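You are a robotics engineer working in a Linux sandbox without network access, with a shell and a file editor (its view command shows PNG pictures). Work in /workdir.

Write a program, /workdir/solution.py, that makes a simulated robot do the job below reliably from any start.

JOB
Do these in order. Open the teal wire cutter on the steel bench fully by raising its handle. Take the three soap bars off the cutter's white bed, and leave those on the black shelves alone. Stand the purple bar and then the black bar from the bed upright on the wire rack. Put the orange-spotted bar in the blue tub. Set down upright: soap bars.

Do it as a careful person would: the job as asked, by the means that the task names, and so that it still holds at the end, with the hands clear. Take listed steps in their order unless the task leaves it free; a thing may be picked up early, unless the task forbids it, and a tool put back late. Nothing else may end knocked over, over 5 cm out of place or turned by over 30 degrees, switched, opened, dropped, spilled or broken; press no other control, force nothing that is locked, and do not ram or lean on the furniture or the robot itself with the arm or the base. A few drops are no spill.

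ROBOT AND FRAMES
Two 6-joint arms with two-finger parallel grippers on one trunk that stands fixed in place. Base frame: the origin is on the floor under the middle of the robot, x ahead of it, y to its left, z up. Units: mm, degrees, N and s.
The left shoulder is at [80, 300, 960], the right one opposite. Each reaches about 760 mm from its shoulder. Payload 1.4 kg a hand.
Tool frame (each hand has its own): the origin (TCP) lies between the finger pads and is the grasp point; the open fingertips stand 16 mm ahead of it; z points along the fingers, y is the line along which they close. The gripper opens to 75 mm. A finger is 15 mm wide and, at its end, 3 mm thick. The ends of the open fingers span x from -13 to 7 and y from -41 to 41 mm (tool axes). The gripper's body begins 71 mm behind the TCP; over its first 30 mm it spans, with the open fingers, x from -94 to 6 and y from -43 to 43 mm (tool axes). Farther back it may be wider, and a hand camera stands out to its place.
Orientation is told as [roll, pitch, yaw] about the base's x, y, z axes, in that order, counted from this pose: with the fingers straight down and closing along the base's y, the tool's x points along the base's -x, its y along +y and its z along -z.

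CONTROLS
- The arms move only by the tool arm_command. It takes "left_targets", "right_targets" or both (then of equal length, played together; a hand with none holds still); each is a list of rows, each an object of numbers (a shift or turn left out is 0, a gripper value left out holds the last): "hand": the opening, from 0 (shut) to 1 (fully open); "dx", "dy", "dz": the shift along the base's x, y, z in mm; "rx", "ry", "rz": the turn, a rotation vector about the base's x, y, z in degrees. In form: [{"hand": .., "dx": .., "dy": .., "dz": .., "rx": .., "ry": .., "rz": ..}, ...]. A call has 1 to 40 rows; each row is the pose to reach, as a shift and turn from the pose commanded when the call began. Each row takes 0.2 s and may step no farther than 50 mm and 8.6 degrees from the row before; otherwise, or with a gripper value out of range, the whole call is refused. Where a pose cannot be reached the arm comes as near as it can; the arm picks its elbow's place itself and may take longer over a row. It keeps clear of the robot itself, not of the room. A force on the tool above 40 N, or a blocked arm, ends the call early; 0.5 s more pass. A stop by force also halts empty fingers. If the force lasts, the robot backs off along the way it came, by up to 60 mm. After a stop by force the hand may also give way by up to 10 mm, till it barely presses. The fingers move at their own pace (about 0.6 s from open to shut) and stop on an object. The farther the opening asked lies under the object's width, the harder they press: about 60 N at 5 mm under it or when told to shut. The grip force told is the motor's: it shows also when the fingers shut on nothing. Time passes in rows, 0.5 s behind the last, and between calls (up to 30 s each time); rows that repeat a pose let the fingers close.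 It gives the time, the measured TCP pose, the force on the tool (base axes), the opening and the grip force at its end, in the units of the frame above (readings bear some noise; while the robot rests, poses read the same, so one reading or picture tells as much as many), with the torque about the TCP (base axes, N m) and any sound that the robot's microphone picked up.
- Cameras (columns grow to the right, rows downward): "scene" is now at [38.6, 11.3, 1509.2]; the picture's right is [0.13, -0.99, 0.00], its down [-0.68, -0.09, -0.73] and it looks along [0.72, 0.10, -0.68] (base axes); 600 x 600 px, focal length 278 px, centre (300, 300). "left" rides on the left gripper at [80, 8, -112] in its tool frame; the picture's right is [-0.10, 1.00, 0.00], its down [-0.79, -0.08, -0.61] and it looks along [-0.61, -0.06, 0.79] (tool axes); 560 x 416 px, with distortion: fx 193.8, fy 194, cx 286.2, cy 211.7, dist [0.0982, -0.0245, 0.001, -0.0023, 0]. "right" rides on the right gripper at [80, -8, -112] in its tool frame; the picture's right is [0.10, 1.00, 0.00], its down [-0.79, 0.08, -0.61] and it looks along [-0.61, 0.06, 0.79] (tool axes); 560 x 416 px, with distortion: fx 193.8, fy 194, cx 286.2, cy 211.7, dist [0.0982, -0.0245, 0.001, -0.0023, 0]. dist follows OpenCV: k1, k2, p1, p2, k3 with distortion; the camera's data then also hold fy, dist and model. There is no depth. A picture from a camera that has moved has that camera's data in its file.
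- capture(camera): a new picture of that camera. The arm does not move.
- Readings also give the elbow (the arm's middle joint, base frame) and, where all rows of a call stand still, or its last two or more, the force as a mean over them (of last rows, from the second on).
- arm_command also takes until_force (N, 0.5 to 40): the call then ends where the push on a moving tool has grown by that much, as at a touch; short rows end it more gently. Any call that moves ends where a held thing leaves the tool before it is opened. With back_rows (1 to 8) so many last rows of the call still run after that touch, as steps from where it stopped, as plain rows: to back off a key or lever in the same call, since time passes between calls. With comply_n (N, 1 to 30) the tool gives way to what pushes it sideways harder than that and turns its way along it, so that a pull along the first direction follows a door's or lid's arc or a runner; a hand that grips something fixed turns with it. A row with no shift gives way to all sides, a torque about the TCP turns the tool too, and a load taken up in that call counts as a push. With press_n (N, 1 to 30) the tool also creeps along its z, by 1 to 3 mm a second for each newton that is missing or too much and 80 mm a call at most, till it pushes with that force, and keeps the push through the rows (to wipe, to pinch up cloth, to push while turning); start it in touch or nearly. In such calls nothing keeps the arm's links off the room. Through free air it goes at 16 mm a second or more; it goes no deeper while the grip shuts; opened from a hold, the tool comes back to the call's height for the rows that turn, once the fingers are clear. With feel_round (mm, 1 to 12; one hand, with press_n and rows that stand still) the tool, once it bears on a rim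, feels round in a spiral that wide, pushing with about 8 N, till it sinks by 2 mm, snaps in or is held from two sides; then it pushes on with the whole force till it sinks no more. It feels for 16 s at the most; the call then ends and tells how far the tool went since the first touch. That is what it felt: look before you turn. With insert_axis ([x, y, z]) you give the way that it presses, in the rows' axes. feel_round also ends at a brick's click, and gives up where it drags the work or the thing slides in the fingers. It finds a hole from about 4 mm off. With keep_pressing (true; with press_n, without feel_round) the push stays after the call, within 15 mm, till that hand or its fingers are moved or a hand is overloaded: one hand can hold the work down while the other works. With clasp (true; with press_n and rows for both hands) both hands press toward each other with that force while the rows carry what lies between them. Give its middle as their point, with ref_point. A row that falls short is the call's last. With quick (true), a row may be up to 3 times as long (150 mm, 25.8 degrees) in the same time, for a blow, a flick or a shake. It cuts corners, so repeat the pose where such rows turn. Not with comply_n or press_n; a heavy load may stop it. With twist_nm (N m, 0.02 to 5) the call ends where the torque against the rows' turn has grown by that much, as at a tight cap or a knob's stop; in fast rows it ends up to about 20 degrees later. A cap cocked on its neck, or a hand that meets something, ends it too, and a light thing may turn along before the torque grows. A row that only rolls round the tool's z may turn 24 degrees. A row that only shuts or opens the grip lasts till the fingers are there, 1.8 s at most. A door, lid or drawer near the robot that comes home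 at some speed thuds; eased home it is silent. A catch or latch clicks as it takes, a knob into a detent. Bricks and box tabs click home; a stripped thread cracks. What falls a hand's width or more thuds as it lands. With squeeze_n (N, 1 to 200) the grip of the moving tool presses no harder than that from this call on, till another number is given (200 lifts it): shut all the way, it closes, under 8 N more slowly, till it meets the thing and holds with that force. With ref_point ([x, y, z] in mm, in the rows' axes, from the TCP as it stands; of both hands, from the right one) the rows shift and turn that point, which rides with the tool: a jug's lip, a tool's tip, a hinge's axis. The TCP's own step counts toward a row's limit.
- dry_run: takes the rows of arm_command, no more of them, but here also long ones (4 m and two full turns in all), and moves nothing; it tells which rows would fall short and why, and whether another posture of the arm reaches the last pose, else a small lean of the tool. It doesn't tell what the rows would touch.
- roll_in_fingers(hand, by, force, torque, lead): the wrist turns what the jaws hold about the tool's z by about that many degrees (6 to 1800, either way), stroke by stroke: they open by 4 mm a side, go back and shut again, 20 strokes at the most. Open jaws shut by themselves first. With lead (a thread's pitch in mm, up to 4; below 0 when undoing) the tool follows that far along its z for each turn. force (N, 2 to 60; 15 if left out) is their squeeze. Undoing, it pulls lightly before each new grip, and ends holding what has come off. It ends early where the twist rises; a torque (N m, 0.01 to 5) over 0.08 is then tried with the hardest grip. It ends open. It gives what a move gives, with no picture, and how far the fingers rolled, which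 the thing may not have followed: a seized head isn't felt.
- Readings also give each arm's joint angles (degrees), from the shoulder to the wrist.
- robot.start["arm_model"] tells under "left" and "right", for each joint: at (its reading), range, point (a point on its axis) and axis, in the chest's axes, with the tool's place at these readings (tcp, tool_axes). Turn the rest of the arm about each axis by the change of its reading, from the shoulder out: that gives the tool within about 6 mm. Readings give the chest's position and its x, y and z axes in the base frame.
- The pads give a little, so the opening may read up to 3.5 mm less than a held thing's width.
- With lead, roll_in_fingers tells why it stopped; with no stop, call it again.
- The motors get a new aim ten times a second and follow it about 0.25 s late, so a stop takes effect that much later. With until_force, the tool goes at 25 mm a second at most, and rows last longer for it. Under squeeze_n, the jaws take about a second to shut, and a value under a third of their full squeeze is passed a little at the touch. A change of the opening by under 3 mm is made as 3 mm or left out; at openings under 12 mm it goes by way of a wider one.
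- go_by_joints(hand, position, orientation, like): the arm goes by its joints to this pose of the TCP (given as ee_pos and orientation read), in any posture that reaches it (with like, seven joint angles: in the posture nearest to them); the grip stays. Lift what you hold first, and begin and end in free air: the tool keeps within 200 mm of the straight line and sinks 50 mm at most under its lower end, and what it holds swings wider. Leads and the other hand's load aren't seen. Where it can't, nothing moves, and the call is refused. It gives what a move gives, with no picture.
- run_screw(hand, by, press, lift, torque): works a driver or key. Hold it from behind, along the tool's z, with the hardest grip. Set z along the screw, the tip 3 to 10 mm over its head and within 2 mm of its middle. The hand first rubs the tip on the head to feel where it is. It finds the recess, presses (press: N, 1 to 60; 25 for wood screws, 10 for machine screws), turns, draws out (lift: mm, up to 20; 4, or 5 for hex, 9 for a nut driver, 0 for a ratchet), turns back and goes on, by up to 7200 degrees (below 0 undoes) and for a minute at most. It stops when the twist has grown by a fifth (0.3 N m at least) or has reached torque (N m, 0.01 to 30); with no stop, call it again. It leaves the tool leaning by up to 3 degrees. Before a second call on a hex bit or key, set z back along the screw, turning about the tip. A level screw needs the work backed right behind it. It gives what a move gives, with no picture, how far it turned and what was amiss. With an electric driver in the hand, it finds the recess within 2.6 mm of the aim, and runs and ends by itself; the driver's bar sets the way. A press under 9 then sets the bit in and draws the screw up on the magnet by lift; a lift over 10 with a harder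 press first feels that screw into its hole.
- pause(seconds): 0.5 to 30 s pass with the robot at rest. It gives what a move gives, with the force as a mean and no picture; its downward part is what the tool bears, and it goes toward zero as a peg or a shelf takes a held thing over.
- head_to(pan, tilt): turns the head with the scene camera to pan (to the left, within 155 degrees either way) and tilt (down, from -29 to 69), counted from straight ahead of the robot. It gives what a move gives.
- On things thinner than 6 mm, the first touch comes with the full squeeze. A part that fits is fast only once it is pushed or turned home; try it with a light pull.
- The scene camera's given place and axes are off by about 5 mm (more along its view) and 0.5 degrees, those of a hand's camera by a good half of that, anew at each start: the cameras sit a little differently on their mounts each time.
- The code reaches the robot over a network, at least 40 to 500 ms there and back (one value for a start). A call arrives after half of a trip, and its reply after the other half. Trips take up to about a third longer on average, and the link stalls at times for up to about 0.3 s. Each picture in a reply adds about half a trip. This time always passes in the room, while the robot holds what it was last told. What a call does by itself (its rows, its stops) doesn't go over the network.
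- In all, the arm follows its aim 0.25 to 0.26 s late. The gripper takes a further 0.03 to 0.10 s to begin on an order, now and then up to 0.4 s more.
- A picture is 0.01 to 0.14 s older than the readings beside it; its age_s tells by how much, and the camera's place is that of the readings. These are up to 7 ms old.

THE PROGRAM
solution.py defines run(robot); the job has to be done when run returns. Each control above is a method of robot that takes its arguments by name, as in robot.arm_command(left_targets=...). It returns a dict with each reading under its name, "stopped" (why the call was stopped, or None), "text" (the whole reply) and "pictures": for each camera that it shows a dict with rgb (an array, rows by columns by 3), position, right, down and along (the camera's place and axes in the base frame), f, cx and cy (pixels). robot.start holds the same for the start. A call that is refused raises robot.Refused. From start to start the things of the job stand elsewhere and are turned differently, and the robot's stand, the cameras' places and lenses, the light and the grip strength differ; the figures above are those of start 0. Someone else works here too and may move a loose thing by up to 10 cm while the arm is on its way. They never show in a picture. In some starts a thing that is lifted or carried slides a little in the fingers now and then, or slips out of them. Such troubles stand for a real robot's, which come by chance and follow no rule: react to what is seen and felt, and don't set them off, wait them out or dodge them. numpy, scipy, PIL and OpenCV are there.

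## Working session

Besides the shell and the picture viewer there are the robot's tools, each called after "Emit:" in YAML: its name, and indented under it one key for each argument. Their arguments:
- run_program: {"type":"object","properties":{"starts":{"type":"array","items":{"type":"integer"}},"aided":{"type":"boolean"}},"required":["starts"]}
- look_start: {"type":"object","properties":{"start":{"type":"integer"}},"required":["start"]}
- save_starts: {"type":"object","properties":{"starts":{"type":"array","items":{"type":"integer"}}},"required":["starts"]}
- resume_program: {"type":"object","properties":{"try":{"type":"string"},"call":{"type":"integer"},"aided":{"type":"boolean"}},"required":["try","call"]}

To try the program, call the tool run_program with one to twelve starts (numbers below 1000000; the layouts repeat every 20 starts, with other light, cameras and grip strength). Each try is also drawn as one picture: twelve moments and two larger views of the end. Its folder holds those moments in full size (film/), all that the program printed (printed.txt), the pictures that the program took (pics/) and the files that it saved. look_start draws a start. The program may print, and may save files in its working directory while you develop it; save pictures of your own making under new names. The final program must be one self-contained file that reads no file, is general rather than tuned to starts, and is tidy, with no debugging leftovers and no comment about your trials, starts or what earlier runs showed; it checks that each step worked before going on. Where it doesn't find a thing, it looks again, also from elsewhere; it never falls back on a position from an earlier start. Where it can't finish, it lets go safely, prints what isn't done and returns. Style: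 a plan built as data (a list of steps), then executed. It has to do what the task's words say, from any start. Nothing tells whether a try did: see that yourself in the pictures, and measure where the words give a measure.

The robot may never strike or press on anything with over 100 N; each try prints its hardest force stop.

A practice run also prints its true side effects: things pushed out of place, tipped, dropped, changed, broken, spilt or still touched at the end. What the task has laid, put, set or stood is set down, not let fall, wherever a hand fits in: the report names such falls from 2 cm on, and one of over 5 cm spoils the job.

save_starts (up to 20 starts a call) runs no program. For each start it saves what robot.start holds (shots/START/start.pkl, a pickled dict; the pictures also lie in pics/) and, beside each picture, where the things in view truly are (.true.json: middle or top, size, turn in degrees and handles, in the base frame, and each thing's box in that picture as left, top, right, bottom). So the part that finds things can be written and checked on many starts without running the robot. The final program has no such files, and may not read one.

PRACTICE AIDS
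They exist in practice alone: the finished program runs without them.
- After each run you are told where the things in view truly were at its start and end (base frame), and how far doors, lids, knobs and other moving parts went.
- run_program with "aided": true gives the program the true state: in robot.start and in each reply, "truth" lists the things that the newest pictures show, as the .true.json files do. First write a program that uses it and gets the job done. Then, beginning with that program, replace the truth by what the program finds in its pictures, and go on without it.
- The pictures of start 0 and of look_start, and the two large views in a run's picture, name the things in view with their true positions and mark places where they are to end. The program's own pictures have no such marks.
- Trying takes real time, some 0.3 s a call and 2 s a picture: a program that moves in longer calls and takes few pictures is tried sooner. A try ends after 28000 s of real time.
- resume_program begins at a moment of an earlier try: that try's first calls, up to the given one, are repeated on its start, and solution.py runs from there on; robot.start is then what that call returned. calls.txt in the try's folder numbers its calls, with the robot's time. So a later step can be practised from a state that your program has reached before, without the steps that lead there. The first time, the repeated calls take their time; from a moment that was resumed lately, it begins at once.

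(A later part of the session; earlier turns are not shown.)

Emit:
run_program:
  starts: [23,21,27,29]
  aided: true

```text
start 23: the program ran to its end; ended at 394 s after 155 calls; force stops 0; side effects: none; picture: runs/015_start23/film.png
truly, at the start (base frame, mm): soap cutter handle middle [784.0, -200.0, 1054.0], turned to 50.0 degrees (shut 0.0, open 74.0); lavender soap bar middle [705.0, -356.0, 965.0], turned 88.0 degrees; wire drying rack top [608.0, -516.0, 912.0], turned -5.0 degrees; charcoal soap bar middle [705.0, -244.0, 965.0], turned 92.0 degrees; orange-spotted soap bar middle [705.0, -100.0, 965.0], turned 90.0 degrees; scrap tub middle [600.0, 110.0, 930.0], turned 90.0 degrees; soap crumb middle [482.0, 44.0, 891.0], turned 170.0 degrees; wire drying rack middle [608.0, -516.0, 901.0], turned -5.0 degrees; wire soap cutter middle [674.0, -200.0, 922.0], turned 90.0 degrees; rubber stamp middle [630.0, 590.0, 926.0], turned 90.0 degrees; soap box flap middle [695.0, 598.0, 1007.0], turned to 135.0 degrees (shut 0.0, open 135.0)
truly, at the end (base frame, mm): soap cutter handle middle [839.0, -200.0, 1048.0], turned to 75.4 degrees (shut 0.0, open 74.0); lavender soap bar middle [665.0, -528.0, 953.0], turned 40.0 degrees; wire drying rack top [608.0, -516.0, 912.0], turned -5.0 degrees; charcoal soap bar middle [547.0, -524.0, 953.0], turned 23.0 degrees; orange-spotted soap bar middle [602.0, 134.0, 936.0], turned 139.0 degrees; scrap tub middle [600.0, 110.0, 930.0], turned 90.0 degrees
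truly, parts that move: soap cutter handle turns from 0 (shut) to 74 (open) degrees: 50 at the start, 50 to 75.4 on the way, 75.4 at the end; soap box flap turns from 0 (shut) to 135 (open) degrees: 135 at the start, 135 to 135 on the way, 135 at the end; alcohol spray bottle trigger turns from 0 (shut) to 20 (open) degrees: -0 at the start, -0 to -0 on the way, -0 at the end; fifth wire peg turns from 0 (shut) to 360 (open) degrees: 0 at the start, 0 to 0 on the way, 0 at the end; sixth wire peg turns from 0 (shut) to 360 (open) degrees: 0 at the start, 0 to 0 on the way, 0 at the end; fourth wire peg turns from 0 (shut) to 360 (open) degrees: -0 at the start, -0 to -0 on the way, -0 at the end; seventh wire peg turns from 0 (shut) to 360 (open) degrees: -0 at the start, -0 to -0 on the way, -0 at the end; third wire peg turns from 0 (shut) to 360 (open) degrees: -0 at the start, -0 to -0 on the way, -0 at the end
  survey 3 angle 70.1 true 70.0
  survey 6 angle 74.8 true 74.7
  survey 9 angle 75.5 true 75.4
  survey 12 angle 75.4 true 75.4
the right hand takes the purple bar to the rack
  ahead 19 purple NONE
  down 30 lag 6,5,4,5,7,13 foot 22 tilt 2 off [-2. -6.] price 5 tilt 0
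  survey 20 angle 75.5 true 75.4
  look 21 purple purple [9. 6.] -1
  survey 22 angle 75.4 true 75.4
  ahead 24 black [-2. -7.] -2
  slid [-1. -0. -7.] [0. 2. 0.] true tilt 0
the right hand takes the black bar to the rack
  ahead 29 black [3. 8.] 0
  down 36 lag -2,-1,0,-2,-2,2,9 foot 22 tilt 2 off [ -1. -14.] price 2 tilt 0
  survey 30 angle 75.6 true 75.4
  survey 32 angle 75.5 true 75.4
  slid [ 7.  1. -3.] [-0.  2. -0.] true tilt 2
the right hand takes the orange bar to the tub
  slid [ 8.  1. -1.] [-0.  3. -0.] true tilt 5
  ahead 39 orange NONE
  down 30 lag 4,1,-1,1,0,6 foot 4 tilt 9 off [ 4. 15.] price 29 tilt 0
  survey 40 angle 75.7 true 75.4
  look 41 orange orange [  8. -10.] -3
  survey 42 angle 75.7 true 75.4

start 21: the program ran to its end; ended at 316 s after 116 calls; force stops 0; side effects: none; picture: runs/015_start21/film.png
truly, at the start (base frame, mm): soap cutter handle middle [634.0, 350.0, 1054.0], turned to 50.0 degrees (shut 0.0, open 74.0); lavender soap bar middle [555.0, 194.0, 965.0], turned 88.0 degrees; wire drying rack top [422.0, -48.0, 912.0], turned -152.0 degrees; charcoal soap bar middle [555.0, 306.0, 965.0], turned 92.0 degrees; scrap tub middle [450.0, 660.0, 930.0], turned 90.0 degrees; alcohol spray bottle middle [430.0, -390.0, 1002.0], turned -90.0 degrees; alcohol spray bottle trigger middle [430.0, -359.0, 1070.0], turned to -0.0 degrees (shut 0.0, open 20.0); seventh wire peg middle [528.0, 384.0, 1104.0], turned to -0.0 degrees (shut 0.0, open 360.0); first wire peg middle [528.0, 213.0, 1104.0], turned to 0.0 degrees (shut 0.0, open 360.0); eighth wire peg middle [528.0, 413.0, 1104.0], turned to -0.0 degrees (shut 0.0, open 360.0); ninth wire peg middle [528.0, 441.0, 1104.0], turned to 0.0 degrees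 (shut 0.0, open 360.0); wire soap cutter middle [524.0, 350.0, 922.0], turned 90.0 degrees; tenth wire peg middle [528.0, 470.0, 1104.0], turned to -0.0 degrees (shut 0.0, open 360.0); eleventh wire peg middle [528.0, 498.0, 1104.0], turned to -0.0 degrees (shut 0.0, open 360.0); wire drying rack middle [422.0, -48.0, 901.0], turned -152.0 degrees; sponge middle [550.0, -230.0, 906.0]
truly, at the end (base frame, mm): soap cutter handle middle [709.0, 350.0, 1039.0], turned to 86.0 degrees (shut 0.0, open 74.0); lavender soap bar middle [475.0, -7.0, 953.0], turned 28.0 degrees; charcoal soap bar middle [384.0, -41.0, 953.0], turned 28.0 degrees; orange-spotted soap bar middle [439.0, 666.0, 936.0], turned 149.0 degrees; scrap tub middle [450.0, 660.0, 930.0], turned 90.0 degrees; alcohol spray bottle middle [430.0, -390.0, 1002.0], turned -90.0 degrees; alcohol spray bottle trigger middle [430.0, -359.0, 1070.0], turned to -0.0 degrees (shut 0.0, open 20.0)
truly, parts that move: soap cutter handle turns from 0 (shut) to 74 (open) degrees: 50 at the start, 50 to 86 on the way, 86 at the end; alcohol spray bottle trigger turns from 0 (shut) to 20 (open) degrees: -0 at the start, -0 to -0 on the way, -0 at the end; seventh wire peg turns from 0 (shut) to 360 (open) degrees: -0 at the start, -0 to -0 on the way, -0 at the end; first wire peg turns from 0 (shut) to 360 (open) degrees: 0 at the start, 0 to 0 on the way, 0 at the end; eighth wire peg turns from 0 (shut) to 360 (open) degrees: -0 at the start, -0 to -0 on the way, -0 at the end; ninth wire peg turns from 0 (shut) to 360 (open) degrees: 0 at the start, 0 to 0 on the way, 0 at the end; tenth wire peg turns from 0 (shut) to 360 (open) degrees: -0 at the start, -0 to -0 on the way, -0 at the end; eleventh wire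 peg turns from 0 (shut) to 360 (open) degrees: -0 at the start, -0 to -0 on the way, -0 at the end
the left hand takes the purple bar to the rack
  ahead 10 purple NONE
  down 30 lag -1,-1,-0,-1,3,9 foot 22 tilt 1 off [ 1. 11.] price 0 tilt 0
  look 12 purple None
the left hand takes the black bar to the rack
  ahead 20 black [  1. -17.] 1
  down 30 lag 1,1,1,2,5,11 foot 21 tilt 2 off [-1. 23.] price 0 tilt 0
  look 22 black black [ -4. -16.] 1
  survey 23 black [ -4. -16.] 1
  survey 25 black [ -4. -16.] 1
the left hand takes the orange bar to the tub
  slid [5. 1. 1.] [0. 7. 0.] true tilt 2
  ahead 32 orange [ 4. 12.] 1
  down 24 lag -4,-3,-2,-1,4 foot 4 tilt 6 off [-12.  -5.] price 15 tilt 0
  survey 33 black [ -4. -16.] 1

start 27: the program ran to its end; ended at 354 s after 176 calls; force stops 0; side effects: none; picture: runs/015_start27/film.png
truly, at the start (base frame, mm): soap cutter handle middle [784.0, 200.0, 1054.0], turned to 50.0 degrees (shut 0.0, open 74.0); lavender soap bar middle [705.0, 44.0, 965.0], turned 88.0 degrees; wire drying rack top [711.0, -159.0, 912.0], turned 11.0 degrees; charcoal soap bar middle [705.0, 156.0, 965.0], turned 92.0 degrees; orange-spotted soap bar middle [705.0, 300.0, 965.0], turned 90.0 degrees; scrap tub middle [600.0, 510.0, 930.0], turned 90.0 degrees; soap crumb middle [482.0, 444.0, 891.0], turned 170.0 degrees; sponge middle [700.0, -380.0, 906.0]; alcohol spray bottle middle [580.0, -540.0, 1002.0], turned -90.0 degrees; wire soap cutter middle [674.0, 200.0, 922.0], turned 90.0 degrees; wire drying rack middle [711.0, -159.0, 901.0], turned 11.0 degrees
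truly, at the end (base frame, mm): soap cutter handle middle [859.0, 200.0, 1039.0], turned to 86.0 degrees (shut 0.0, open 74.0); lavender soap bar middle [697.0, -162.0, 953.0], turned 9.0 degrees; charcoal soap bar middle [627.0, -172.0, 953.0], turned 146.0 degrees; orange-spotted soap bar middle [597.0, 517.0, 936.0], turned 149.0 degrees; scrap tub middle [600.0, 510.0, 930.0], turned 90.0 degrees
truly, parts that move: soap cutter handle turns from 0 (shut) to 74 (open) degrees: 50 at the start, 50 to 86 on the way, 86 at the end; seventh wire peg turns from 0 (shut) to 360 (open) degrees: -0 at the start, -0 to -0 on the way, -0 at the end; eighth wire peg turns from 0 (shut) to 360 (open) degrees: -0 at the start, -0 to -0 on the way, -0 at the end; sixth wire peg turns from 0 (shut) to 360 (open) degrees: 0 at the start, 0 to 0 on the way, 0 at the end; fifth wire peg turns from 0 (shut) to 360 (open) degrees: 0 at the start, 0 to 0 on the way, 0 at the end; fourth wire peg turns from 0 (shut) to 360 (open) degrees: -0 at the start, -0 to -0 on the way, -0 at the end; third wire peg turns from 0 (shut) to 360 (open) degrees: -0 at the start, -0 to -0 on the way, -0 at the end; second wire peg turns from 0 (shut) to 360 (open) degrees: -0 at the start, -0 to -0 on the way, -0 at the end
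  survey 3 angle 66.6 true 66.7
the left hand takes the purple bar to the bench
  down 30 lag 0,1,1,1,1,6 foot 0 tilt 1 off [-1. -0.] price 43 tilt 0
the right hand takes the purple bar to the rack
  down 30 lag -3,-4,-5,-4,-2,4 foot 22 tilt 3 off [ 4. -1.] price 15 tilt 0
the left hand takes the black bar to the bench
  down 36 lag 1,2,1,2,2,6,12 foot 0 tilt 2 off [-4. -2.] price 29 tilt 0
the right hand takes the black bar to the rack
  down 24 lag -5,-5,-3,-2,4 foot 22 tilt 1 off [-7. -1.] price 13 tilt 0
  ahead 39 orange [ 7. -1.] 0
the left hand takes the orange bar to the tub
  down 30 lag -2,-1,-1,-2,0,6 foot 4 tilt 1 off [-1.  0.] price 19 tilt 0

start 29: the program ran to its end; ended at 249 s after 117 calls; force stops 0; side effects: none; picture: runs/015_start29/film.png
truly, at the start (base frame, mm): soap cutter handle middle [684.0, 100.0, 1054.0], turned to 50.0 degrees (shut 0.0, open 74.0); lavender soap bar middle [605.0, -56.0, 965.0], turned 88.0 degrees; wire drying rack top [524.0, -318.0, 912.0], turned -178.0 degrees; charcoal soap bar middle [605.0, 56.0, 965.0], turned 92.0 degrees; orange-spotted soap bar middle [605.0, 200.0, 965.0], turned 90.0 degrees; scrap tub middle [500.0, 410.0, 930.0], turned 90.0 degrees; wire drying rack middle [524.0, -318.0, 901.0], turned -178.0 degrees; sponge middle [600.0, -480.0, 906.0]; wire soap cutter middle [574.0, 100.0, 922.0], turned 90.0 degrees; alcohol spray bottle middle [480.0, -640.0, 1002.0], turned -90.0 degrees; alcohol spray bottle trigger middle [480.0, -609.0, 1070.0], turned to -0.0 degrees (shut 0.0, open 20.0)
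truly, at the end (base frame, mm): soap cutter handle middle [759.0, 100.0, 1039.0], turned to 86.0 degrees (shut 0.0, open 74.0); lavender soap bar middle [451.0, -314.0, 953.0], turned 32.0 degrees; wire drying rack top [524.0, -318.0, 912.0], turned -178.0 degrees; charcoal soap bar middle [573.0, -312.0, 953.0], turned 30.0 degrees; orange-spotted soap bar middle [491.0, 418.0, 936.0], turned 149.0 degrees; scrap tub middle [500.0, 410.0, 930.0], turned 90.0 degrees; alcohol spray bottle trigger middle [480.0, -609.0, 1070.0], turned to -0.0 degrees (shut 0.0, open 20.0); alcohol spray bottle middle [480.0, -640.0, 1002.0], turned -90.0 degrees
truly, parts that move: soap cutter handle turns from 0 (shut) to 74 (open) degrees: 50 at the start, 50 to 86 on the way, 86 at the end; alcohol spray bottle trigger turns from 0 (shut) to 20 (open) degrees: -0 at the start, -0 to -0 on the way, -0 at the end; ninth wire peg turns from 0 (shut) to 360 (open) degrees: 0 at the start, 0 to 0 on the way, 0 at the end; tenth wire peg turns from 0 (shut) to 360 (open) degrees: -0 at the start, -0 to -0 on the way, 0 at the end; eighth wire peg turns from 0 (shut) to 360 (open) degrees: -0 at the start, -0 to -0 on the way, -0 at the end; eleventh wire peg turns from 0 (shut) to 360 (open) degrees: -0 at the start, -0 to -0 on the way, -0 at the end; seventh wire peg turns from 0 (shut) to 360 (open) degrees: -0 at the start, -0 to -0 on the way, -0 at the end; sixth wire peg turns from 0 (shut) to 360 (open) degrees: 0 at the start, 0 to 0 on the way, 0 at the end
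the right hand takes the purple bar to the rack
  ahead 10 purple [ 8. -3.] -3
  down 18 lag -1,-1,-0,5 foot 22 tilt 1 off [-14.   1.] price 1 tilt 0
  ahead 12 black [-4.  6.] 3
the right hand takes the black bar to the rack
  slid [10. -0.  2.] [ 0. -5.  0.] true tilt 6
  ahead 18 black [ 9. -4.] 2
  down 36 lag -1,0,1,-0,0,1,7 foot 21 tilt 3 off [-13.   1.] price 6 tilt 0
stand the orange-spotted bar in the tub: the orange bar slipped from the fingers
the left hand takes the orange bar to the tub
  down 30 lag -1,0,-2,-1,-1,4 foot 4 tilt 1 off [-9. -1.] price 16 tilt 0
```

```bash
cd /workdir && ls runs/015_start21 && cat dev/data.py | head -40 && cat dev/v1.py
```

```text
calls.txt
film
film.png
log.pkl
pics
printed.txt
solution.py
import sys,glob,pickle,time; sys.path.insert(0,'/workdir/dev')
from lib import *
from PIL import Image
np.set_printoptions(linewidth=200,suppress=True,precision=1)
NAMES = {"purple": "lavender soap bar", "black": "charcoal soap bar", "orange": "orange-spotted soap bar"}
def entries(pat='*'):
    for f in sorted(glob.glob(f'/workdir/runs/{pat}/log.pkl')):
        for n,e in enumerate(pickle.load(open(f,'rb'))):
            e['id']=f.split('/')[-2]+':%d'%n
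            if e['carry'] in NAMES.values(): e['carry']=[k for k in NAMES if NAMES[k]==e['carry']][0]
            if e['tag']=='survey' and e['cam']=='scene': e['tag']='parked'
            yield e
def read_pose(e,h):
    rd=e['reading']; return frame(rd[h+'_ee_pos'],Rotation.from_euler('xyz',rd[h+'_orientation'],degrees=True).as_matrix())@FINGERS_DOWN
def true_bench(e):
    T=e['T']; b=Bench(); b.rack=b.tub=None; h=T['soap cutter handle']; b.cutter=frame((*h['pivot'][:2],890))@about('z',T.get('wire soap cutter',dict(yaw=90))['yaw']-90); b.angle=h['now']
    fl=lambda t: frame((*(t['centre'] if 'centre' in t else t['top'])[:2],890))@about('z',t['yaw'])
    if 'wire drying rack' in T: b.places['rack']=b.rack=fl(T['wire drying rack'])
    if 'scrap tub' in T: b.places['tub']=b.tub=fl(T['scrap tub'])
    for c,n in NAMES.items():
        if n in T and c!=e['carry'] and T[n]['tilt']<12: b.bars[c]=bar_pose(*T[n]['centre'][:2],T[n]['foot_top_z'][0],T[n]['yaw']+90)
    return b
def overlay(v,boxes,k=1.5,crop=None,col=(255,0,0),im=None):
    if im is None: im=cv2.resize(np.clip(v.rgb,0,255).astype(np.uint8),None,fx=k,fy=k,interpolation=cv2.INTER_CUBIC)
    eye=origin(v.pose); boxes=[b for b in boxes if b.kind not in('wires','pegs','arch')]
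    for b in boxes:
        c=apply(b.pose,CORNERS*b.half)
        P=np.concatenate([np.linspace(c[i],c[j],max(2,int(norm(c[i]-c[j])/4))) for i,j in EDGES]); D=P-eye; L=norm(D)
        ok=(cast(boxes,eye,D/L[:,None])[1]>L-1)&(D@v.pose[:3,2]>20)
        for u in v.project(P[ok]):
            if np.abs(u).max()<2000: cv2.circle(im,tuple(((u+.5)*k-.5).round().astype(int).tolist()),0,col)
    return im
def fin(im,txt=''):
    if im.shape[0]!=im.shape[1] and abs(im.shape[1]/im.shape[0]-560/416)<.01: im=np.ascontiguousarray(im[::-1,::-1])
    im=np.ascontiguousarray(im); cv2.putText(im,txt,(3,13),0,0.45,(255,255,0)); return im
def tile(ims,cols,out='/workdir/pics/m.png'):
    h=max(i.shape[0] for i in ims); w=max(i.shape[1] for i in ims)
    W=np.zeros((h*((len(ims)+cols-1)//cols),w*cols,3),np.uint8)
    for k,i in enumerate(ims):
        if i.ndim==2: i=np.dstack([i]*3)
from data import *
# colour:id ... : picture with believed bars (red), true (green); soap map
ims=[]
for a in sys.argv[1:]:
    c,id=a.split(':',1); e=get(id); eyes=replay(e); b=eyes.bench
    if b.cutter is None: eyes.survey(); e['cutter']=b.cutter
    v=eyes.scene_view() if e['cam']=='scene' else eyes.hand_view(e['cam'],ignoring=c)
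    t=true_bar(e,c); p=np.array([*origin(t)[:2],e['T'][NAMES[c]]['centre'][2]]); k=5 if e['cam']=='scene' else 1.4
    im=overlay(v,[Box(b.bars[c],BAR_HALF,c)] if c in b.bars else [],k)
    s=cv2.resize(v.soap(c,scale_at(v,p))*v.free*255,None,fx=k,fy=k).astype(np.uint8); f=(lambda x:x) if e['cam']=='scene' else (lambda x:x[::-1,::-1])
    ims+=[fin(f(crop(im,v,p,k,300,300)),a[:1]+id[2:].replace('start','')),f(crop(s,v,p,k,300,300))]
tile(ims,4)
```

View /workdir/runs/015_start21/film.png

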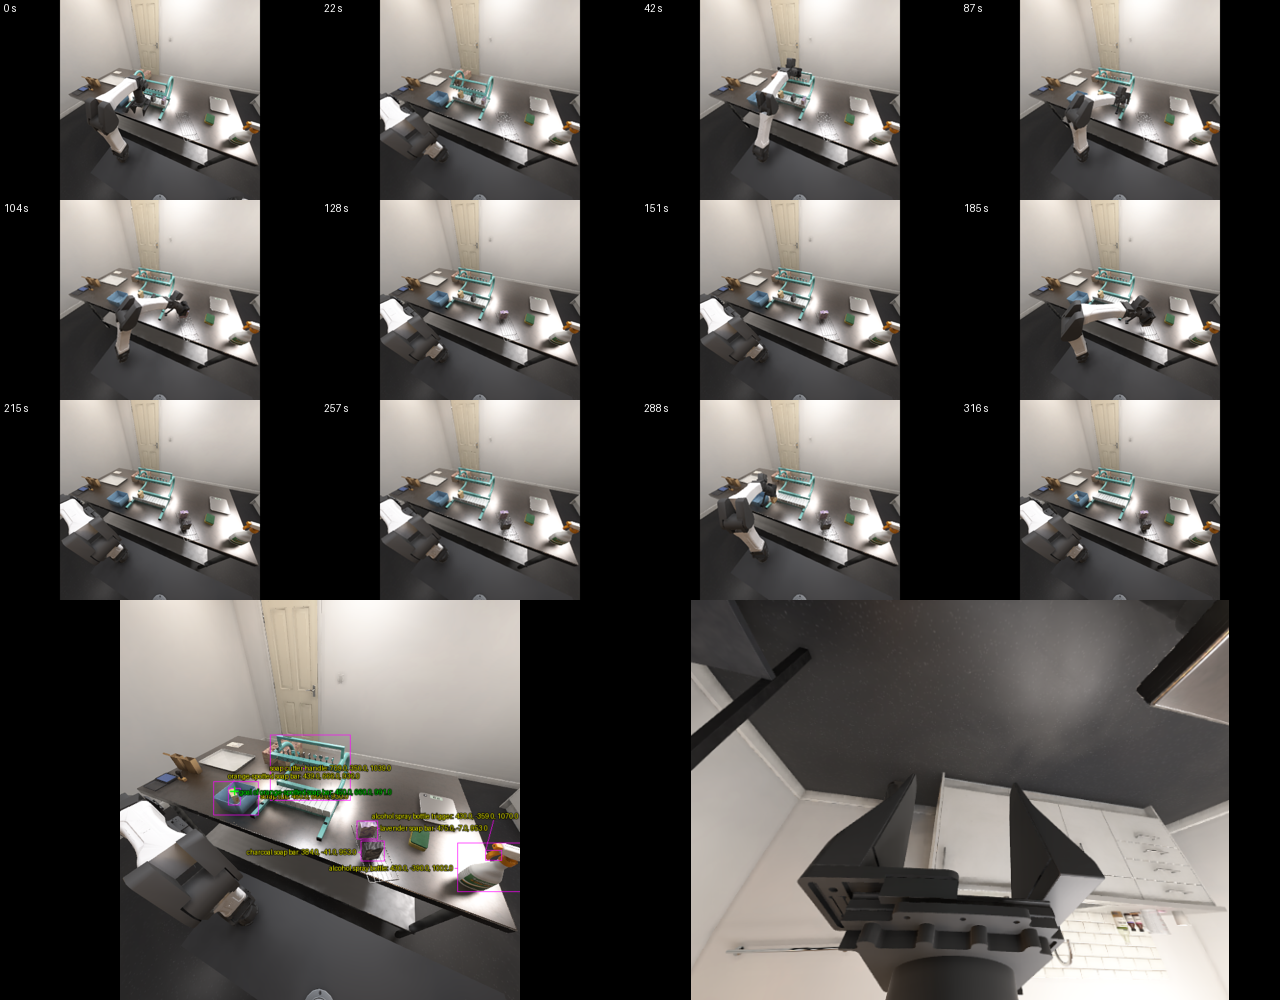

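Emit:
run_program:
  starts: [42,44,45,46,48,50,51,52]
  aided: true

```text
start 42: the program ran to its end; ended at 284 s after 114 calls; force stops 0; side effects: none; picture: runs/016_start42/film.png
truly, at the start (base frame, mm): soap cutter handle middle [734.0, -50.0, 1054.0], turned to 50.0 degrees (shut 0.0, open 74.0); lavender soap bar middle [655.0, -206.0, 965.0], turned 88.0 degrees; charcoal soap bar middle [655.0, -94.0, 965.0], turned 92.0 degrees; orange-spotted soap bar middle [655.0, 50.0, 965.0], turned 90.0 degrees; scrap tub middle [550.0, 260.0, 930.0], turned 90.0 degrees; wire drying rack middle [566.0, -427.0, 901.0], turned -78.0 degrees; wire soap cutter middle [624.0, -50.0, 922.0], turned 90.0 degrees
truly, at the end (base frame, mm): soap cutter handle middle [809.0, -50.0, 1039.0], turned to 86.0 degrees (shut 0.0, open 74.0); lavender soap bar middle [552.0, -368.0, 953.0], turned 103.0 degrees; wire drying rack top [565.0, -427.0, 912.0], turned -78.0 degrees; charcoal soap bar middle [571.0, -485.0, 953.0], turned 102.0 degrees; orange-spotted soap bar middle [536.0, 267.0, 936.0], turned 131.0 degrees; scrap tub middle [541.0, 264.0, 930.0], turned 87.0 degrees
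truly, parts that move: soap cutter handle turns from 0 (shut) to 74 (open) degrees: 50 at the start, 50 to 86 on the way, 86 at the end; alcohol spray bottle trigger turns from 0 (shut) to 20 (open) degrees: -0 at the start, -0 to -0 on the way, -0 at the end; second wire peg turns from 0 (shut) to 360 (open) degrees: -0 at the start, -0 to -0 on the way, 0 at the end; first wire peg turns from 0 (shut) to 360 (open) degrees: 0 at the start, 0 to 0 on the way, 0 at the end; third wire peg turns from 0 (shut) to 360 (open) degrees: -0 at the start, -0 to -0 on the way, -0 at the end; fourth wire peg turns from 0 (shut) to 360 (open) degrees: -0 at the start, -0 to -0 on the way, -0 at the end; fifth wire peg turns from 0 (shut) to 360 (open) degrees: 0 at the start, 0 to 0 on the way, 0 at the end; seventh wire peg turns from 0 (shut) to 360 (open) degrees: -0 at the start, -0 to -0 on the way, -0 at the end
  survey 0 black [13. -2.] -0
  survey 3 black [ 9. -1.] 1
the right hand takes the purple bar to the rack
  down 30 lag 1,1,1,1,2,8 foot 21 tilt 1 off [-3. -1.] price 0 tilt 0
the right hand takes the black bar to the rack
  down 30 lag -1,1,-0,-1,1,7 foot 22 tilt 1 off [-9. -2.] price 0 tilt 0
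the left hand takes the orange bar to the tub
  MOVED scrap tub [550.0, 260.0, 930.0] [541.0, 264.0, 930.0] 87.0 0 set_down 28
  ahead 28 orange NONE
  down 30 lag -3,-3,-5,-3,-3,3 foot 7 tilt 2 off [-12.   0.] price 25 tilt 0
  look 30 orange orange [ -4. -11.] -1

start 44: the program ran to its end; ended at 279 s after 116 calls; force stops 0; side effects: none; picture: runs/016_start44/film.png
truly, at the start (base frame, mm): soap cutter handle middle [734.0, 50.0, 1054.0], turned to 50.0 degrees (shut 0.0, open 74.0); lavender soap bar middle [655.0, -106.0, 965.0], turned 88.0 degrees; wire drying rack top [522.0, -299.0, 912.0], turned -90.0 degrees; charcoal soap bar middle [655.0, 6.0, 965.0], turned 92.0 degrees; orange-spotted soap bar middle [655.0, 150.0, 965.0], turned 90.0 degrees; scrap tub middle [550.0, 360.0, 930.0], turned 90.0 degrees; wire drying rack middle [522.0, -299.0, 901.0], turned -90.0 degrees; sponge middle [650.0, -530.0, 906.0]; wire soap cutter middle [624.0, 50.0, 922.0], turned 90.0 degrees
truly, at the end (base frame, mm): soap cutter handle middle [809.0, 50.0, 1039.0], turned to 86.0 degrees (shut 0.0, open 74.0); lavender soap bar middle [524.0, -235.0, 953.0], turned 90.0 degrees; wire drying rack top [522.0, -299.0, 912.0], turned -90.0 degrees; charcoal soap bar middle [516.0, -338.0, 953.0], turned 88.0 degrees; orange-spotted soap bar middle [551.0, 373.0, 936.0], turned 148.0 degrees; scrap tub middle [550.0, 360.0, 930.0], turned 90.0 degrees
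truly, parts that move: soap cutter handle turns from 0 (shut) to 74 (open) degrees: 50 at the start, 50 to 86 on the way, 86 at the end; soap box flap turns from 0 (shut) to 135 (open) degrees: 135 at the start, 135 to 135 on the way, 135 at the end; tenth wire peg turns from 0 (shut) to 360 (open) degrees: -0 at the start, -0 to -0 on the way, 0 at the end; ninth wire peg turns from 0 (shut) to 360 (open) degrees: 0 at the start, 0 to 0 on the way, 0 at the end; eleventh wire peg turns from 0 (shut) to 360 (open) degrees: -0 at the start, -0 to -0 on the way, 0 at the end; eighth wire peg turns from 0 (shut) to 360 (open) degrees: -0 at the start, -0 to -0 on the way, -0 at the end; seventh wire peg turns from 0 (shut) to 360 (open) degrees: -0 at the start, -0 to -0 on the way, -0 at the end; second wire peg turns from 0 (shut) to 360 (open) degrees: -0 at the start, -0 to -0 on the way, -0 at the end
the right hand takes the purple bar to the rack
  down 30 lag -1,-1,-1,-1,0,7 foot 21 tilt 2 off [ 1. -1.] price 0 tilt 0
the right hand takes the black bar to the rack
  ahead 18 black NONE
  down 30 lag 1,0,-0,1,1,7 foot 22 tilt 0 off [-6. -2.] price 2 tilt 0
  look 20 black black [8. 2.] 2
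  slid [-0. -1. -7.] [ 0. -5.  0.] true tilt 0
the left hand takes the orange bar to the tub
  down 30 lag -1,-1,-1,-1,2,8 foot 4 tilt 4 off [2. 6.] price 16 tilt 0

start 45: the program ran to its end; ended at 301 s after 124 calls; force stops 0; side effects: none; picture: runs/016_start45/film.png
truly, at the start (base frame, mm): soap cutter handle middle [684.0, 0.0, 1054.0], turned to 50.0 degrees (shut 0.0, open 74.0); lavender soap bar middle [605.0, -156.0, 965.0], turned 88.0 degrees; wire drying rack top [527.0, -344.0, 912.0], turned -156.0 degrees; charcoal soap bar middle [605.0, -44.0, 965.0], turned 92.0 degrees; orange-spotted soap bar middle [605.0, 100.0, 965.0], turned 90.0 degrees; scrap tub middle [500.0, 310.0, 930.0], turned 90.0 degrees; wire drying rack middle [527.0, -344.0, 901.0], turned -156.0 degrees; eleventh wire peg middle [578.0, 148.0, 1104.0], turned to -0.0 degrees (shut 0.0, open 360.0); sponge middle [600.0, -580.0, 906.0]; wire soap cutter middle [574.0, 0.0, 922.0], turned 90.0 degrees
truly, at the end (base frame, mm): soap cutter handle middle [759.0, 0.0, 1039.0], turned to 86.0 degrees (shut 0.0, open 74.0); lavender soap bar middle [577.0, -321.0, 953.0], turned 37.0 degrees; wire drying rack top [527.0, -344.0, 912.0], turned -156.0 degrees; charcoal soap bar middle [482.0, -368.0, 953.0], turned 22.0 degrees; orange-spotted soap bar middle [495.0, 316.0, 936.0], turned 149.0 degrees; scrap tub middle [500.0, 310.0, 930.0], turned 90.0 degrees; alcohol spray bottle trigger middle [480.0, -709.0, 1070.0], turned to -0.0 degrees (shut 0.0, open 20.0); alcohol spray bottle middle [480.0, -740.0, 1002.0], turned -90.0 degrees
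truly, parts that move: soap cutter handle turns from 0 (shut) to 74 (open) degrees: 50 at the start, 49.9 to 86 on the way, 86 at the end; eleventh wire peg turns from 0 (shut) to 360 (open) degrees: -0 at the start, -0 to -0 on the way, -0 at the end; first wire peg turns from 0 (shut) to 360 (open) degrees: 0 at the start, 0 to 0.1 on the way, 0.1 at the end; second wire peg turns from 0 (shut) to 360 (open) degrees: -0 at the start, -0 to -0 on the way, -0 at the end; third wire peg turns from 0 (shut) to 360 (open) degrees: -0 at the start, -0 to -0 on the way, -0 at the end; fourth wire peg turns from 0 (shut) to 360 (open) degrees: -0 at the start, -0 to -0 on the way, -0 at the end; fifth wire peg turns from 0 (shut) to 360 (open) degrees: 0 at the start, 0 to 0 on the way, 0 at the end; seventh wire peg turns from 0 (shut) to 360 (open) degrees: -0 at the start, -0 to -0 on the way, -0 at the end
the right hand takes the purple bar to the rack
  ahead 10 purple NONE
  down 30 lag -2,-1,-1,-1,2,9 foot 22 tilt 2 off [-4. -1.] price 0 tilt 0
  look 12 purple None
the right hand takes the black bar to the rack
  ahead 21 black NONE
  down 36 lag 2,0,1,-2,0,0,5 foot 22 tilt 2 off [10. -1.] price 0 tilt 0
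  look 23 black None
  slid [ 6. -1. -4.] [ 0. -2.  0.] true tilt 0
the left hand takes the orange bar to the tub
  down 36 lag -3,-1,-1,-2,-1,1,7 foot 4 tilt 1 off [-3. -3.] price 17 tilt 0

start 46: the program ran to its end; ended at 324 s after 131 calls; force stops 0; side effects: none; picture: runs/016_start46/film.png
truly, at the start (base frame, mm): soap cutter handle middle [634.0, 150.0, 1054.0], turned to 50.0 degrees (shut 0.0, open 74.0); lavender soap bar middle [590.0, -14.0, 965.0], turned 88.0 degrees; wire drying rack top [508.0, -237.0, 912.0], turned -145.0 degrees; charcoal soap bar middle [555.0, 106.0, 965.0], turned 92.0 degrees; orange-spotted soap bar middle [555.0, 250.0, 965.0], turned 90.0 degrees; scrap tub middle [450.0, 460.0, 930.0], turned 90.0 degrees; alcohol spray bottle trigger middle [430.0, -559.0, 1070.0], turned to -0.0 degrees (shut 0.0, open 20.0); alcohol spray bottle middle [430.0, -590.0, 1002.0], turned -90.0 degrees; eighth wire peg middle [528.0, 213.0, 1104.0], turned to -0.0 degrees (shut 0.0, open 360.0); seventh wire peg middle [528.0, 184.0, 1104.0], turned to -0.0 degrees (shut 0.0, open 360.0); sixth wire peg middle [528.0, 155.0, 1104.0], turned to 0.0 degrees (shut 0.0, open 360.0); fifth wire peg middle [528.0, 127.0, 1104.0], turned to 0.0 degrees (shut 0.0, open 360.0); fourth wire peg middle [528.0, 98.0, 1104.0], turned to -0.0 degrees (shut 0.0, open 360.0); wire soap cutter middle [524.0, 150.0, 922.0], turned 90.0 degrees; third wire peg middle [528.0, 70.0, 1104.0], turned to -0.0 degrees (shut 0.0, open 360.0); sponge middle [550.0, -430.0, 906.0]
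truly, at the end (base frame, mm): soap cutter handle middle [709.0, 150.0, 1039.0], turned to 86.0 degrees (shut 0.0, open 74.0); lavender soap bar middle [545.0, -198.0, 953.0], turned 52.0 degrees; wire drying rack top [509.0, -237.0, 912.0], turned -145.0 degrees; charcoal soap bar middle [467.0, -258.0, 953.0], turned 35.0 degrees; orange-spotted soap bar middle [440.0, 461.0, 936.0], turned 150.0 degrees; scrap tub middle [450.0, 460.0, 930.0], turned 90.0 degrees; alcohol spray bottle trigger middle [430.0, -559.0, 1070.0], turned to -0.0 degrees (shut 0.0, open 20.0); alcohol spray bottle middle [430.0, -590.0, 1002.0], turned -90.0 degrees; soap crumb middle [480.0, 463.0, 896.0], turned -33.0 degrees
truly, parts that move: soap cutter handle turns from 0 (shut) to 74 (open) degrees: 50 at the start, 50 to 86 on the way, 86 at the end; alcohol spray bottle trigger turns from 0 (shut) to 20 (open) degrees: -0 at the start, -0 to -0 on the way, -0 at the end; eighth wire peg turns from 0 (shut) to 360 (open) degrees: -0 at the start, -0 to -0 on the way, -0 at the end; seventh wire peg turns from 0 (shut) to 360 (open) degrees: -0 at the start, -0 to -0 on the way, -0 at the end; sixth wire peg turns from 0 (shut) to 360 (open) degrees: 0 at the start, 0 to 0 on the way, 0 at the end; fifth wire peg turns from 0 (shut) to 360 (open) degrees: 0 at the start, 0 to 0 on the way, 0 at the end; fourth wire peg turns from 0 (shut) to 360 (open) degrees: -0 at the start, -0 to -0 on the way, -0 at the end; third wire peg turns from 0 (shut) to 360 (open) degrees: -0 at the start, -0 to -0 on the way, -0 at the end
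stand the purple bar on the rack: the purple bar slipped from the fingers
  ahead 7 purple [8. 1.] -2
  ahead 8 purple [9. 0.] -3
  slid [29.  0. 19.] [0. 2. 0.] true tilt 1
the right hand takes the purple bar to the rack
  down 30 lag -0,-1,1,1,4,9 foot 22 tilt 2 off [-12.   2.] price 0 tilt 0
the left hand takes the black bar to the rack
  ahead 21 black [-6. -9.] -1
  down 18 lag -7,-8,-6,-0 foot 22 tilt 1 off [ 7. 13.] price 4 tilt 0
stand the orange-spotted bar in the tub: the orange bar slipped from the fingers
  slid [ 4.  1. 10.] [0. 8. 0.] true tilt 1
the left hand takes the orange bar to the tub
  ahead 35 orange [1. 7.] -1
  down 36 lag 2,1,1,0,1,2,7 foot 4 tilt 10 off [-12. -10.] price 15 tilt 0
  survey 36 purple [ 7. -0.] 2

start 48: the program ran to its end; ended at 271 s after 121 calls; force stops 0; side effects: none; picture: runs/016_start48/film.png
truly, at the start (base frame, mm): soap cutter handle middle [684.0, 200.0, 1054.0], turned to 50.0 degrees (shut 0.0, open 74.0); lavender soap bar middle [605.0, 44.0, 965.0], turned 88.0 degrees; wire drying rack top [546.0, -221.0, 912.0], turned 155.0 degrees; charcoal soap bar middle [605.0, 156.0, 965.0], turned 92.0 degrees; orange-spotted soap bar middle [605.0, 300.0, 965.0], turned 90.0 degrees; scrap tub middle [500.0, 510.0, 930.0], turned 90.0 degrees; soap crumb middle [382.0, 444.0, 891.0], turned 170.0 degrees; wire drying rack middle [546.0, -221.0, 901.0], turned 155.0 degrees; sponge middle [600.0, -380.0, 906.0]; alcohol spray bottle middle [480.0, -540.0, 1002.0], turned -90.0 degrees; wire soap cutter middle [574.0, 200.0, 922.0], turned 90.0 degrees; alcohol spray bottle trigger middle [480.0, -509.0, 1070.0], turned to -0.0 degrees (shut 0.0, open 20.0)
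truly, at the end (base frame, mm): soap cutter handle middle [759.0, 200.0, 1039.0], turned to 86.0 degrees (shut 0.0, open 74.0); lavender soap bar middle [584.0, -253.0, 953.0], turned 154.0 degrees; charcoal soap bar middle [492.0, -193.0, 953.0], turned 20.0 degrees; orange-spotted soap bar middle [498.0, 522.0, 936.0], turned 151.0 degrees; scrap tub middle [500.0, 510.0, 930.0], turned 90.0 degrees; alcohol spray bottle trigger middle [480.0, -509.0, 1070.0], turned to -0.0 degrees (shut 0.0, open 20.0); alcohol spray bottle middle [480.0, -540.0, 1002.0], turned -90.0 degrees; soap crumb middle [476.0, 531.0, 896.0], turned -73.0 degrees
truly, parts that move: soap cutter handle turns from 0 (shut) to 74 (open) degrees: 50 at the start, 50 to 86 on the way, 86 at the end; alcohol spray bottle trigger turns from 0 (shut) to 20 (open) degrees: -0 at the start, -0 to -0 on the way, -0 at the end; sixth wire peg turns from 0 (shut) to 360 (open) degrees: 0 at the start, 0 to 0 on the way, 0 at the end; seventh wire peg turns from 0 (shut) to 360 (open) degrees: -0 at the start, -0 to -0 on the way, -0 at the end; fifth wire peg turns from 0 (shut) to 360 (open) degrees: 0 at the start, 0 to 0 on the way, 0 at the end; eighth wire peg turns from 0 (shut) to 360 (open) degrees: -0 at the start, -0 to -0 on the way, -0 at the end; fourth wire peg turns from 0 (shut) to 360 (open) degrees: -0 at the start, -0 to -0 on the way, -0 at the end; third wire peg turns from 0 (shut) to 360 (open) degrees: -0 at the start, -0 to -0 on the way, -0 at the end
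the right hand takes the purple bar to the rack
  down 24 lag -4,-5,-4,-6,-0 foot 30 tilt 1 off [  1. -16.] price 5 tilt 0
  ahead 13 black [-5.  5.] -1
stand the black bar on the rack: the black bar slipped from the fingers
  slid [ 7. -1. -6.] [0. 0. 0.] true tilt 1
the left hand takes the black bar to the rack
  down 18 lag -6,-3,-1,1 foot 30 tilt 1 off [2. 0.] price 4 tilt 0
the left hand takes the orange bar to the tub
  down 36 lag -3,-5,-2,-4,-4,0,6 foot 4 tilt 1 off [-1.  3.] price 14 tilt 0

start 50: the program ran to its end; ended at 274 s after 116 calls; force stops 0; side effects: none; picture: runs/016_start50/film.png
truly, at the start (base frame, mm): soap cutter handle middle [634.0, 150.0, 1054.0], turned to 50.0 degrees (shut 0.0, open 74.0); lavender soap bar middle [555.0, -6.0, 965.0], turned 88.0 degrees; wire drying rack top [560.0, -220.0, 912.0], turned -45.0 degrees; charcoal soap bar middle [555.0, 106.0, 965.0], turned 92.0 degrees; orange-spotted soap bar middle [555.0, 250.0, 965.0], turned 90.0 degrees; scrap tub middle [450.0, 460.0, 930.0], turned 90.0 degrees; alcohol spray bottle trigger middle [430.0, -559.0, 1070.0], turned to -0.0 degrees (shut 0.0, open 20.0); eleventh wire peg middle [528.0, 298.0, 1104.0], turned to -0.0 degrees (shut 0.0, open 360.0); ninth wire peg middle [528.0, 241.0, 1104.0], turned to 0.0 degrees (shut 0.0, open 360.0); alcohol spray bottle middle [430.0, -590.0, 1002.0], turned -90.0 degrees; eighth wire peg middle [528.0, 213.0, 1104.0], turned to -0.0 degrees (shut 0.0, open 360.0); seventh wire peg middle [528.0, 184.0, 1104.0], turned to -0.0 degrees (shut 0.0, open 360.0); sixth wire peg middle [528.0, 155.0, 1104.0], turned to 0.0 degrees (shut 0.0, open 360.0); fifth wire peg middle [528.0,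 127.0, 1104.0], turned to 0.0 degrees (shut 0.0, open 360.0); fourth wire peg middle [528.0, 98.0, 1104.0], turned to -0.0 degrees (shut 0.0, open 360.0); wire soap cutter middle [524.0, 150.0, 922.0], turned 90.0 degrees
truly, at the end (base frame, mm): soap cutter handle middle [709.0, 150.0, 1039.0], turned to 86.0 degrees (shut 0.0, open 74.0); lavender soap bar middle [520.0, -187.0, 953.0], turned 135.0 degrees; charcoal soap bar middle [587.0, -247.0, 953.0], turned 135.0 degrees; orange-spotted soap bar middle [445.0, 467.0, 936.0], turned 149.0 degrees; scrap tub middle [450.0, 460.0, 930.0], turned 90.0 degrees; alcohol spray bottle middle [430.0, -590.0, 1002.0], turned -90.0 degrees; soap crumb middle [426.0, 481.0, 896.0], turned -73.0 degrees; soap crumb middle [468.0, 434.0, 896.0], turned -113.0 degrees; soap crumb middle [480.0, 463.0, 896.0], turned -33.0 degrees
truly, parts that move: soap cutter handle turns from 0 (shut) to 74 (open) degrees: 50 at the start, 50 to 86 on the way, 86 at the end; alcohol spray bottle trigger turns from 0 (shut) to 20 (open) degrees: -0 at the start, -0 to -0 on the way, -0 at the end; eleventh wire peg turns from 0 (shut) to 360 (open) degrees: -0 at the start, -0 to -0 on the way, -0 at the end; ninth wire peg turns from 0 (shut) to 360 (open) degrees: 0 at the start, 0 to 0 on the way, 0 at the end; eighth wire peg turns from 0 (shut) to 360 (open) degrees: -0 at the start, -0 to -0 on the way, -0 at the end; seventh wire peg turns from 0 (shut) to 360 (open) degrees: -0 at the start, -0 to -0 on the way, -0 at the end; sixth wire peg turns from 0 (shut) to 360 (open) degrees: 0 at the start, 0 to 0 on the way, 0 at the end; fifth wire peg turns from 0 (shut) to 360 (open) degrees: 0 at the start, 0 to 0 on the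 way, 0 at the end
  survey 0 purple [27.  1.] 1
  look 4 purple None
the right hand takes the purple bar to the rack
  down 30 lag -1,-1,-0,1,-0,6 foot 22 tilt 1 off [ 0. -9.] price 0 tilt 0
the right hand takes the black bar to the rack
  slid [12. -0.  2.] [ 0. -2.  0.] true tilt 4
  down 42 lag 2,3,3,3,3,3,7,14 foot 21 tilt 5 off [-1. -0.] price 3 tilt 0
the left hand takes the orange bar to the tub
  slid [ 7. -0. 11.] [ 0. -7.  0.] true tilt 9
  down 36 lag 0,-0,-1,-2,-3,2,7 foot 4 tilt 4 off [-4. -2.] price 15 tilt 0

start 51: the program ran to its end; ended at 266 s after 107 calls; force stops 0; side effects: none; picture: runs/016_start51/film.png
truly, at the start (base frame, mm): soap cutter handle middle [634.0, 150.0, 1054.0], turned to 50.0 degrees (shut 0.0, open 74.0); lavender soap bar middle [562.0, -15.0, 965.0], turned -112.0 degrees; wire drying rack top [517.0, -230.0, 912.0], turned 178.0 degrees; charcoal soap bar middle [555.0, 106.0, 965.0], turned 92.0 degrees; orange-spotted soap bar middle [555.0, 250.0, 965.0], turned 90.0 degrees; scrap tub middle [450.0, 460.0, 930.0], turned 90.0 degrees; alcohol spray bottle trigger middle [430.0, -559.0, 1070.0], turned to -0.0 degrees (shut 0.0, open 20.0); eleventh wire peg middle [528.0, 298.0, 1104.0], turned to -0.0 degrees (shut 0.0, open 360.0); ninth wire peg middle [528.0, 241.0, 1104.0], turned to 0.0 degrees (shut 0.0, open 360.0); alcohol spray bottle middle [430.0, -590.0, 1002.0], turned -90.0 degrees; eighth wire peg middle [528.0, 213.0, 1104.0], turned to -0.0 degrees (shut 0.0, open 360.0); seventh wire peg middle [528.0, 184.0, 1104.0], turned to -0.0 degrees (shut 0.0, open 360.0); sixth wire peg middle [528.0, 155.0, 1104.0], turned to 0.0 degrees (shut 0.0, open 360.0); fifth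 wire peg middle [528.0, 127.0, 1104.0], turned to 0.0 degrees (shut 0.0, open 360.0); fourth wire peg middle [528.0, 98.0, 1104.0], turned to -0.0 degrees (shut 0.0, open 360.0); wire soap cutter middle [524.0, 150.0, 922.0], turned 90.0 degrees
truly, at the end (base frame, mm): soap cutter handle middle [709.0, 150.0, 1039.0], turned to 86.0 degrees (shut 0.0, open 74.0); lavender soap bar middle [553.0, -242.0, 953.0], turned -32.0 degrees; charcoal soap bar middle [461.0, -221.0, 953.0], turned 12.0 degrees; orange-spotted soap bar middle [449.0, 472.0, 936.0], turned 148.0 degrees; scrap tub middle [450.0, 460.0, 930.0], turned 90.0 degrees; alcohol spray bottle trigger middle [430.0, -559.0, 1070.0], turned to -0.0 degrees (shut 0.0, open 20.0); alcohol spray bottle middle [430.0, -590.0, 1002.0], turned -90.0 degrees; soap crumb middle [426.0, 481.0, 896.0], turned -73.0 degrees; soap crumb middle [468.0, 434.0, 896.0], turned -113.0 degrees; soap crumb middle [480.0, 463.0, 896.0], turned -33.0 degrees
truly, parts that move: soap cutter handle turns from 0 (shut) to 74 (open) degrees: 50 at the start, 50 to 86 on the way, 86 at the end; alcohol spray bottle trigger turns from 0 (shut) to 20 (open) degrees: -0 at the start, -0 to -0 on the way, -0 at the end; eleventh wire peg turns from 0 (shut) to 360 (open) degrees: -0 at the start, -0 to -0 on the way, -0 at the end; ninth wire peg turns from 0 (shut) to 360 (open) degrees: 0 at the start, 0 to 0 on the way, 0 at the end; eighth wire peg turns from 0 (shut) to 360 (open) degrees: -0 at the start, -0 to -0 on the way, -0 at the end; seventh wire peg turns from 0 (shut) to 360 (open) degrees: -0 at the start, -0 to -0 on the way, -0 at the end; sixth wire peg turns from 0 (shut) to 360 (open) degrees: 0 at the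 start, 0 to 0 on the way, 0 at the end; fifth wire peg turns from 0 (shut) to 360 (open) degrees: 0 at the start, 0 to 0 on the way, 0 at the end
  ahead 4 purple [ -2. -13.] 1
  ahead 5 purple [  2. -16.] 0
the right hand takes the purple bar to the rack
  ahead 10 purple [ 1. 12.] 0
  down 36 lag -0,-0,-1,1,-0,0,6 foot 22 tilt 2 off [ -3. -11.] price 3 tilt 0
the left hand takes the black bar to the rack
  down 24 lag -6,-6,-6,-3,2 foot 22 tilt 0 off [1. 5.] price 3 tilt 0
the left hand takes the orange bar to the tub
  down 30 lag -0,-1,-1,-1,2,7 foot 4 tilt 5 off [-1.  3.] price 14 tilt 0

start 52: the program ran to its end; ended at 263 s after 114 calls; force stops 0; side effects: none; picture: runs/016_start52/film.png
truly, at the start (base frame, mm): soap cutter handle middle [684.0, 50.0, 1054.0], turned to 50.0 degrees (shut 0.0, open 74.0); lavender soap bar middle [605.0, -106.0, 965.0], turned 88.0 degrees; wire drying rack top [570.0, -319.0, 912.0], turned 89.0 degrees; charcoal soap bar middle [605.0, 6.0, 965.0], turned 92.0 degrees; orange-spotted soap bar middle [605.0, 150.0, 965.0], turned 90.0 degrees; scrap tub middle [500.0, 360.0, 930.0], turned 90.0 degrees; wire drying rack middle [570.0, -319.0, 901.0], turned 89.0 degrees; sponge middle [600.0, -530.0, 906.0]; wire soap cutter middle [574.0, 50.0, 922.0], turned 90.0 degrees; alcohol spray bottle middle [480.0, -690.0, 1002.0], turned -90.0 degrees
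truly, at the end (base frame, mm): soap cutter handle middle [759.0, 50.0, 1039.0], turned to 86.0 degrees (shut 0.0, open 74.0); lavender soap bar middle [567.0, -270.0, 953.0], turned 88.0 degrees; wire drying rack top [570.0, -319.0, 912.0], turned 89.0 degrees; charcoal soap bar middle [567.0, -370.0, 953.0], turned 90.0 degrees; orange-spotted soap bar middle [495.0, 373.0, 936.0], turned 151.0 degrees; scrap tub middle [500.0, 360.0, 930.0], turned 90.0 degrees; alcohol spray bottle trigger middle [480.0, -659.0, 1070.0], turned to -0.0 degrees (shut 0.0, open 20.0); alcohol spray bottle middle [480.0, -690.0, 1002.0], turned -90.0 degrees
truly, parts that move: soap cutter handle turns from 0 (shut) to 74 (open) degrees: 50 at the start, 50 to 86 on the way, 86 at the end; tenth wire peg turns from 0 (shut) to 360 (open) degrees: -0 at the start, -0 to -0 on the way, -0 at the end; ninth wire peg turns from 0 (shut) to 360 (open) degrees: 0 at the start, 0 to 0 on the way, 0 at the end; eleventh wire peg turns from 0 (shut) to 360 (open) degrees: -0 at the start, -0 to -0 on the way, -0 at the end; eighth wire peg turns from 0 (shut) to 360 (open) degrees: -0 at the start, -0 to -0 on the way, -0 at the end; seventh wire peg turns from 0 (shut) to 360 (open) degrees: -0 at the start, -0 to -0 on the way, -0 at the end; second wire peg turns from 0 (shut) to 360 (open) degrees: -0 at the start, -0 to -0 on the way, -0 at the end; third wire peg turns from 0 (shut) to 360 (open) degrees: -0 at the start, -0 to -0 on the way, -0 at the end
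  survey 0 black [21.  0.] -2
the right hand takes the purple bar to the rack
  down 24 lag -2,-1,-2,-0,5 foot 22 tilt 0 off [-5.  6.] price 0 tilt 0
  look 13 black None
the right hand takes the black bar to the rack
  ahead 21 black [ 7. -3.] -2
  down 30 lag -1,0,-1,-1,1,6 foot 22 tilt 1 off [-3.  6.] price 1 tilt 0
the left hand takes the orange bar to the tub
  slid [  4.  -1. -11.] [ 0. -4.  0.] true tilt 1
  down 30 lag 0,-1,-1,0,3,9 foot 4 tilt 4 off [-4.  7.] price 15 tilt 0
```

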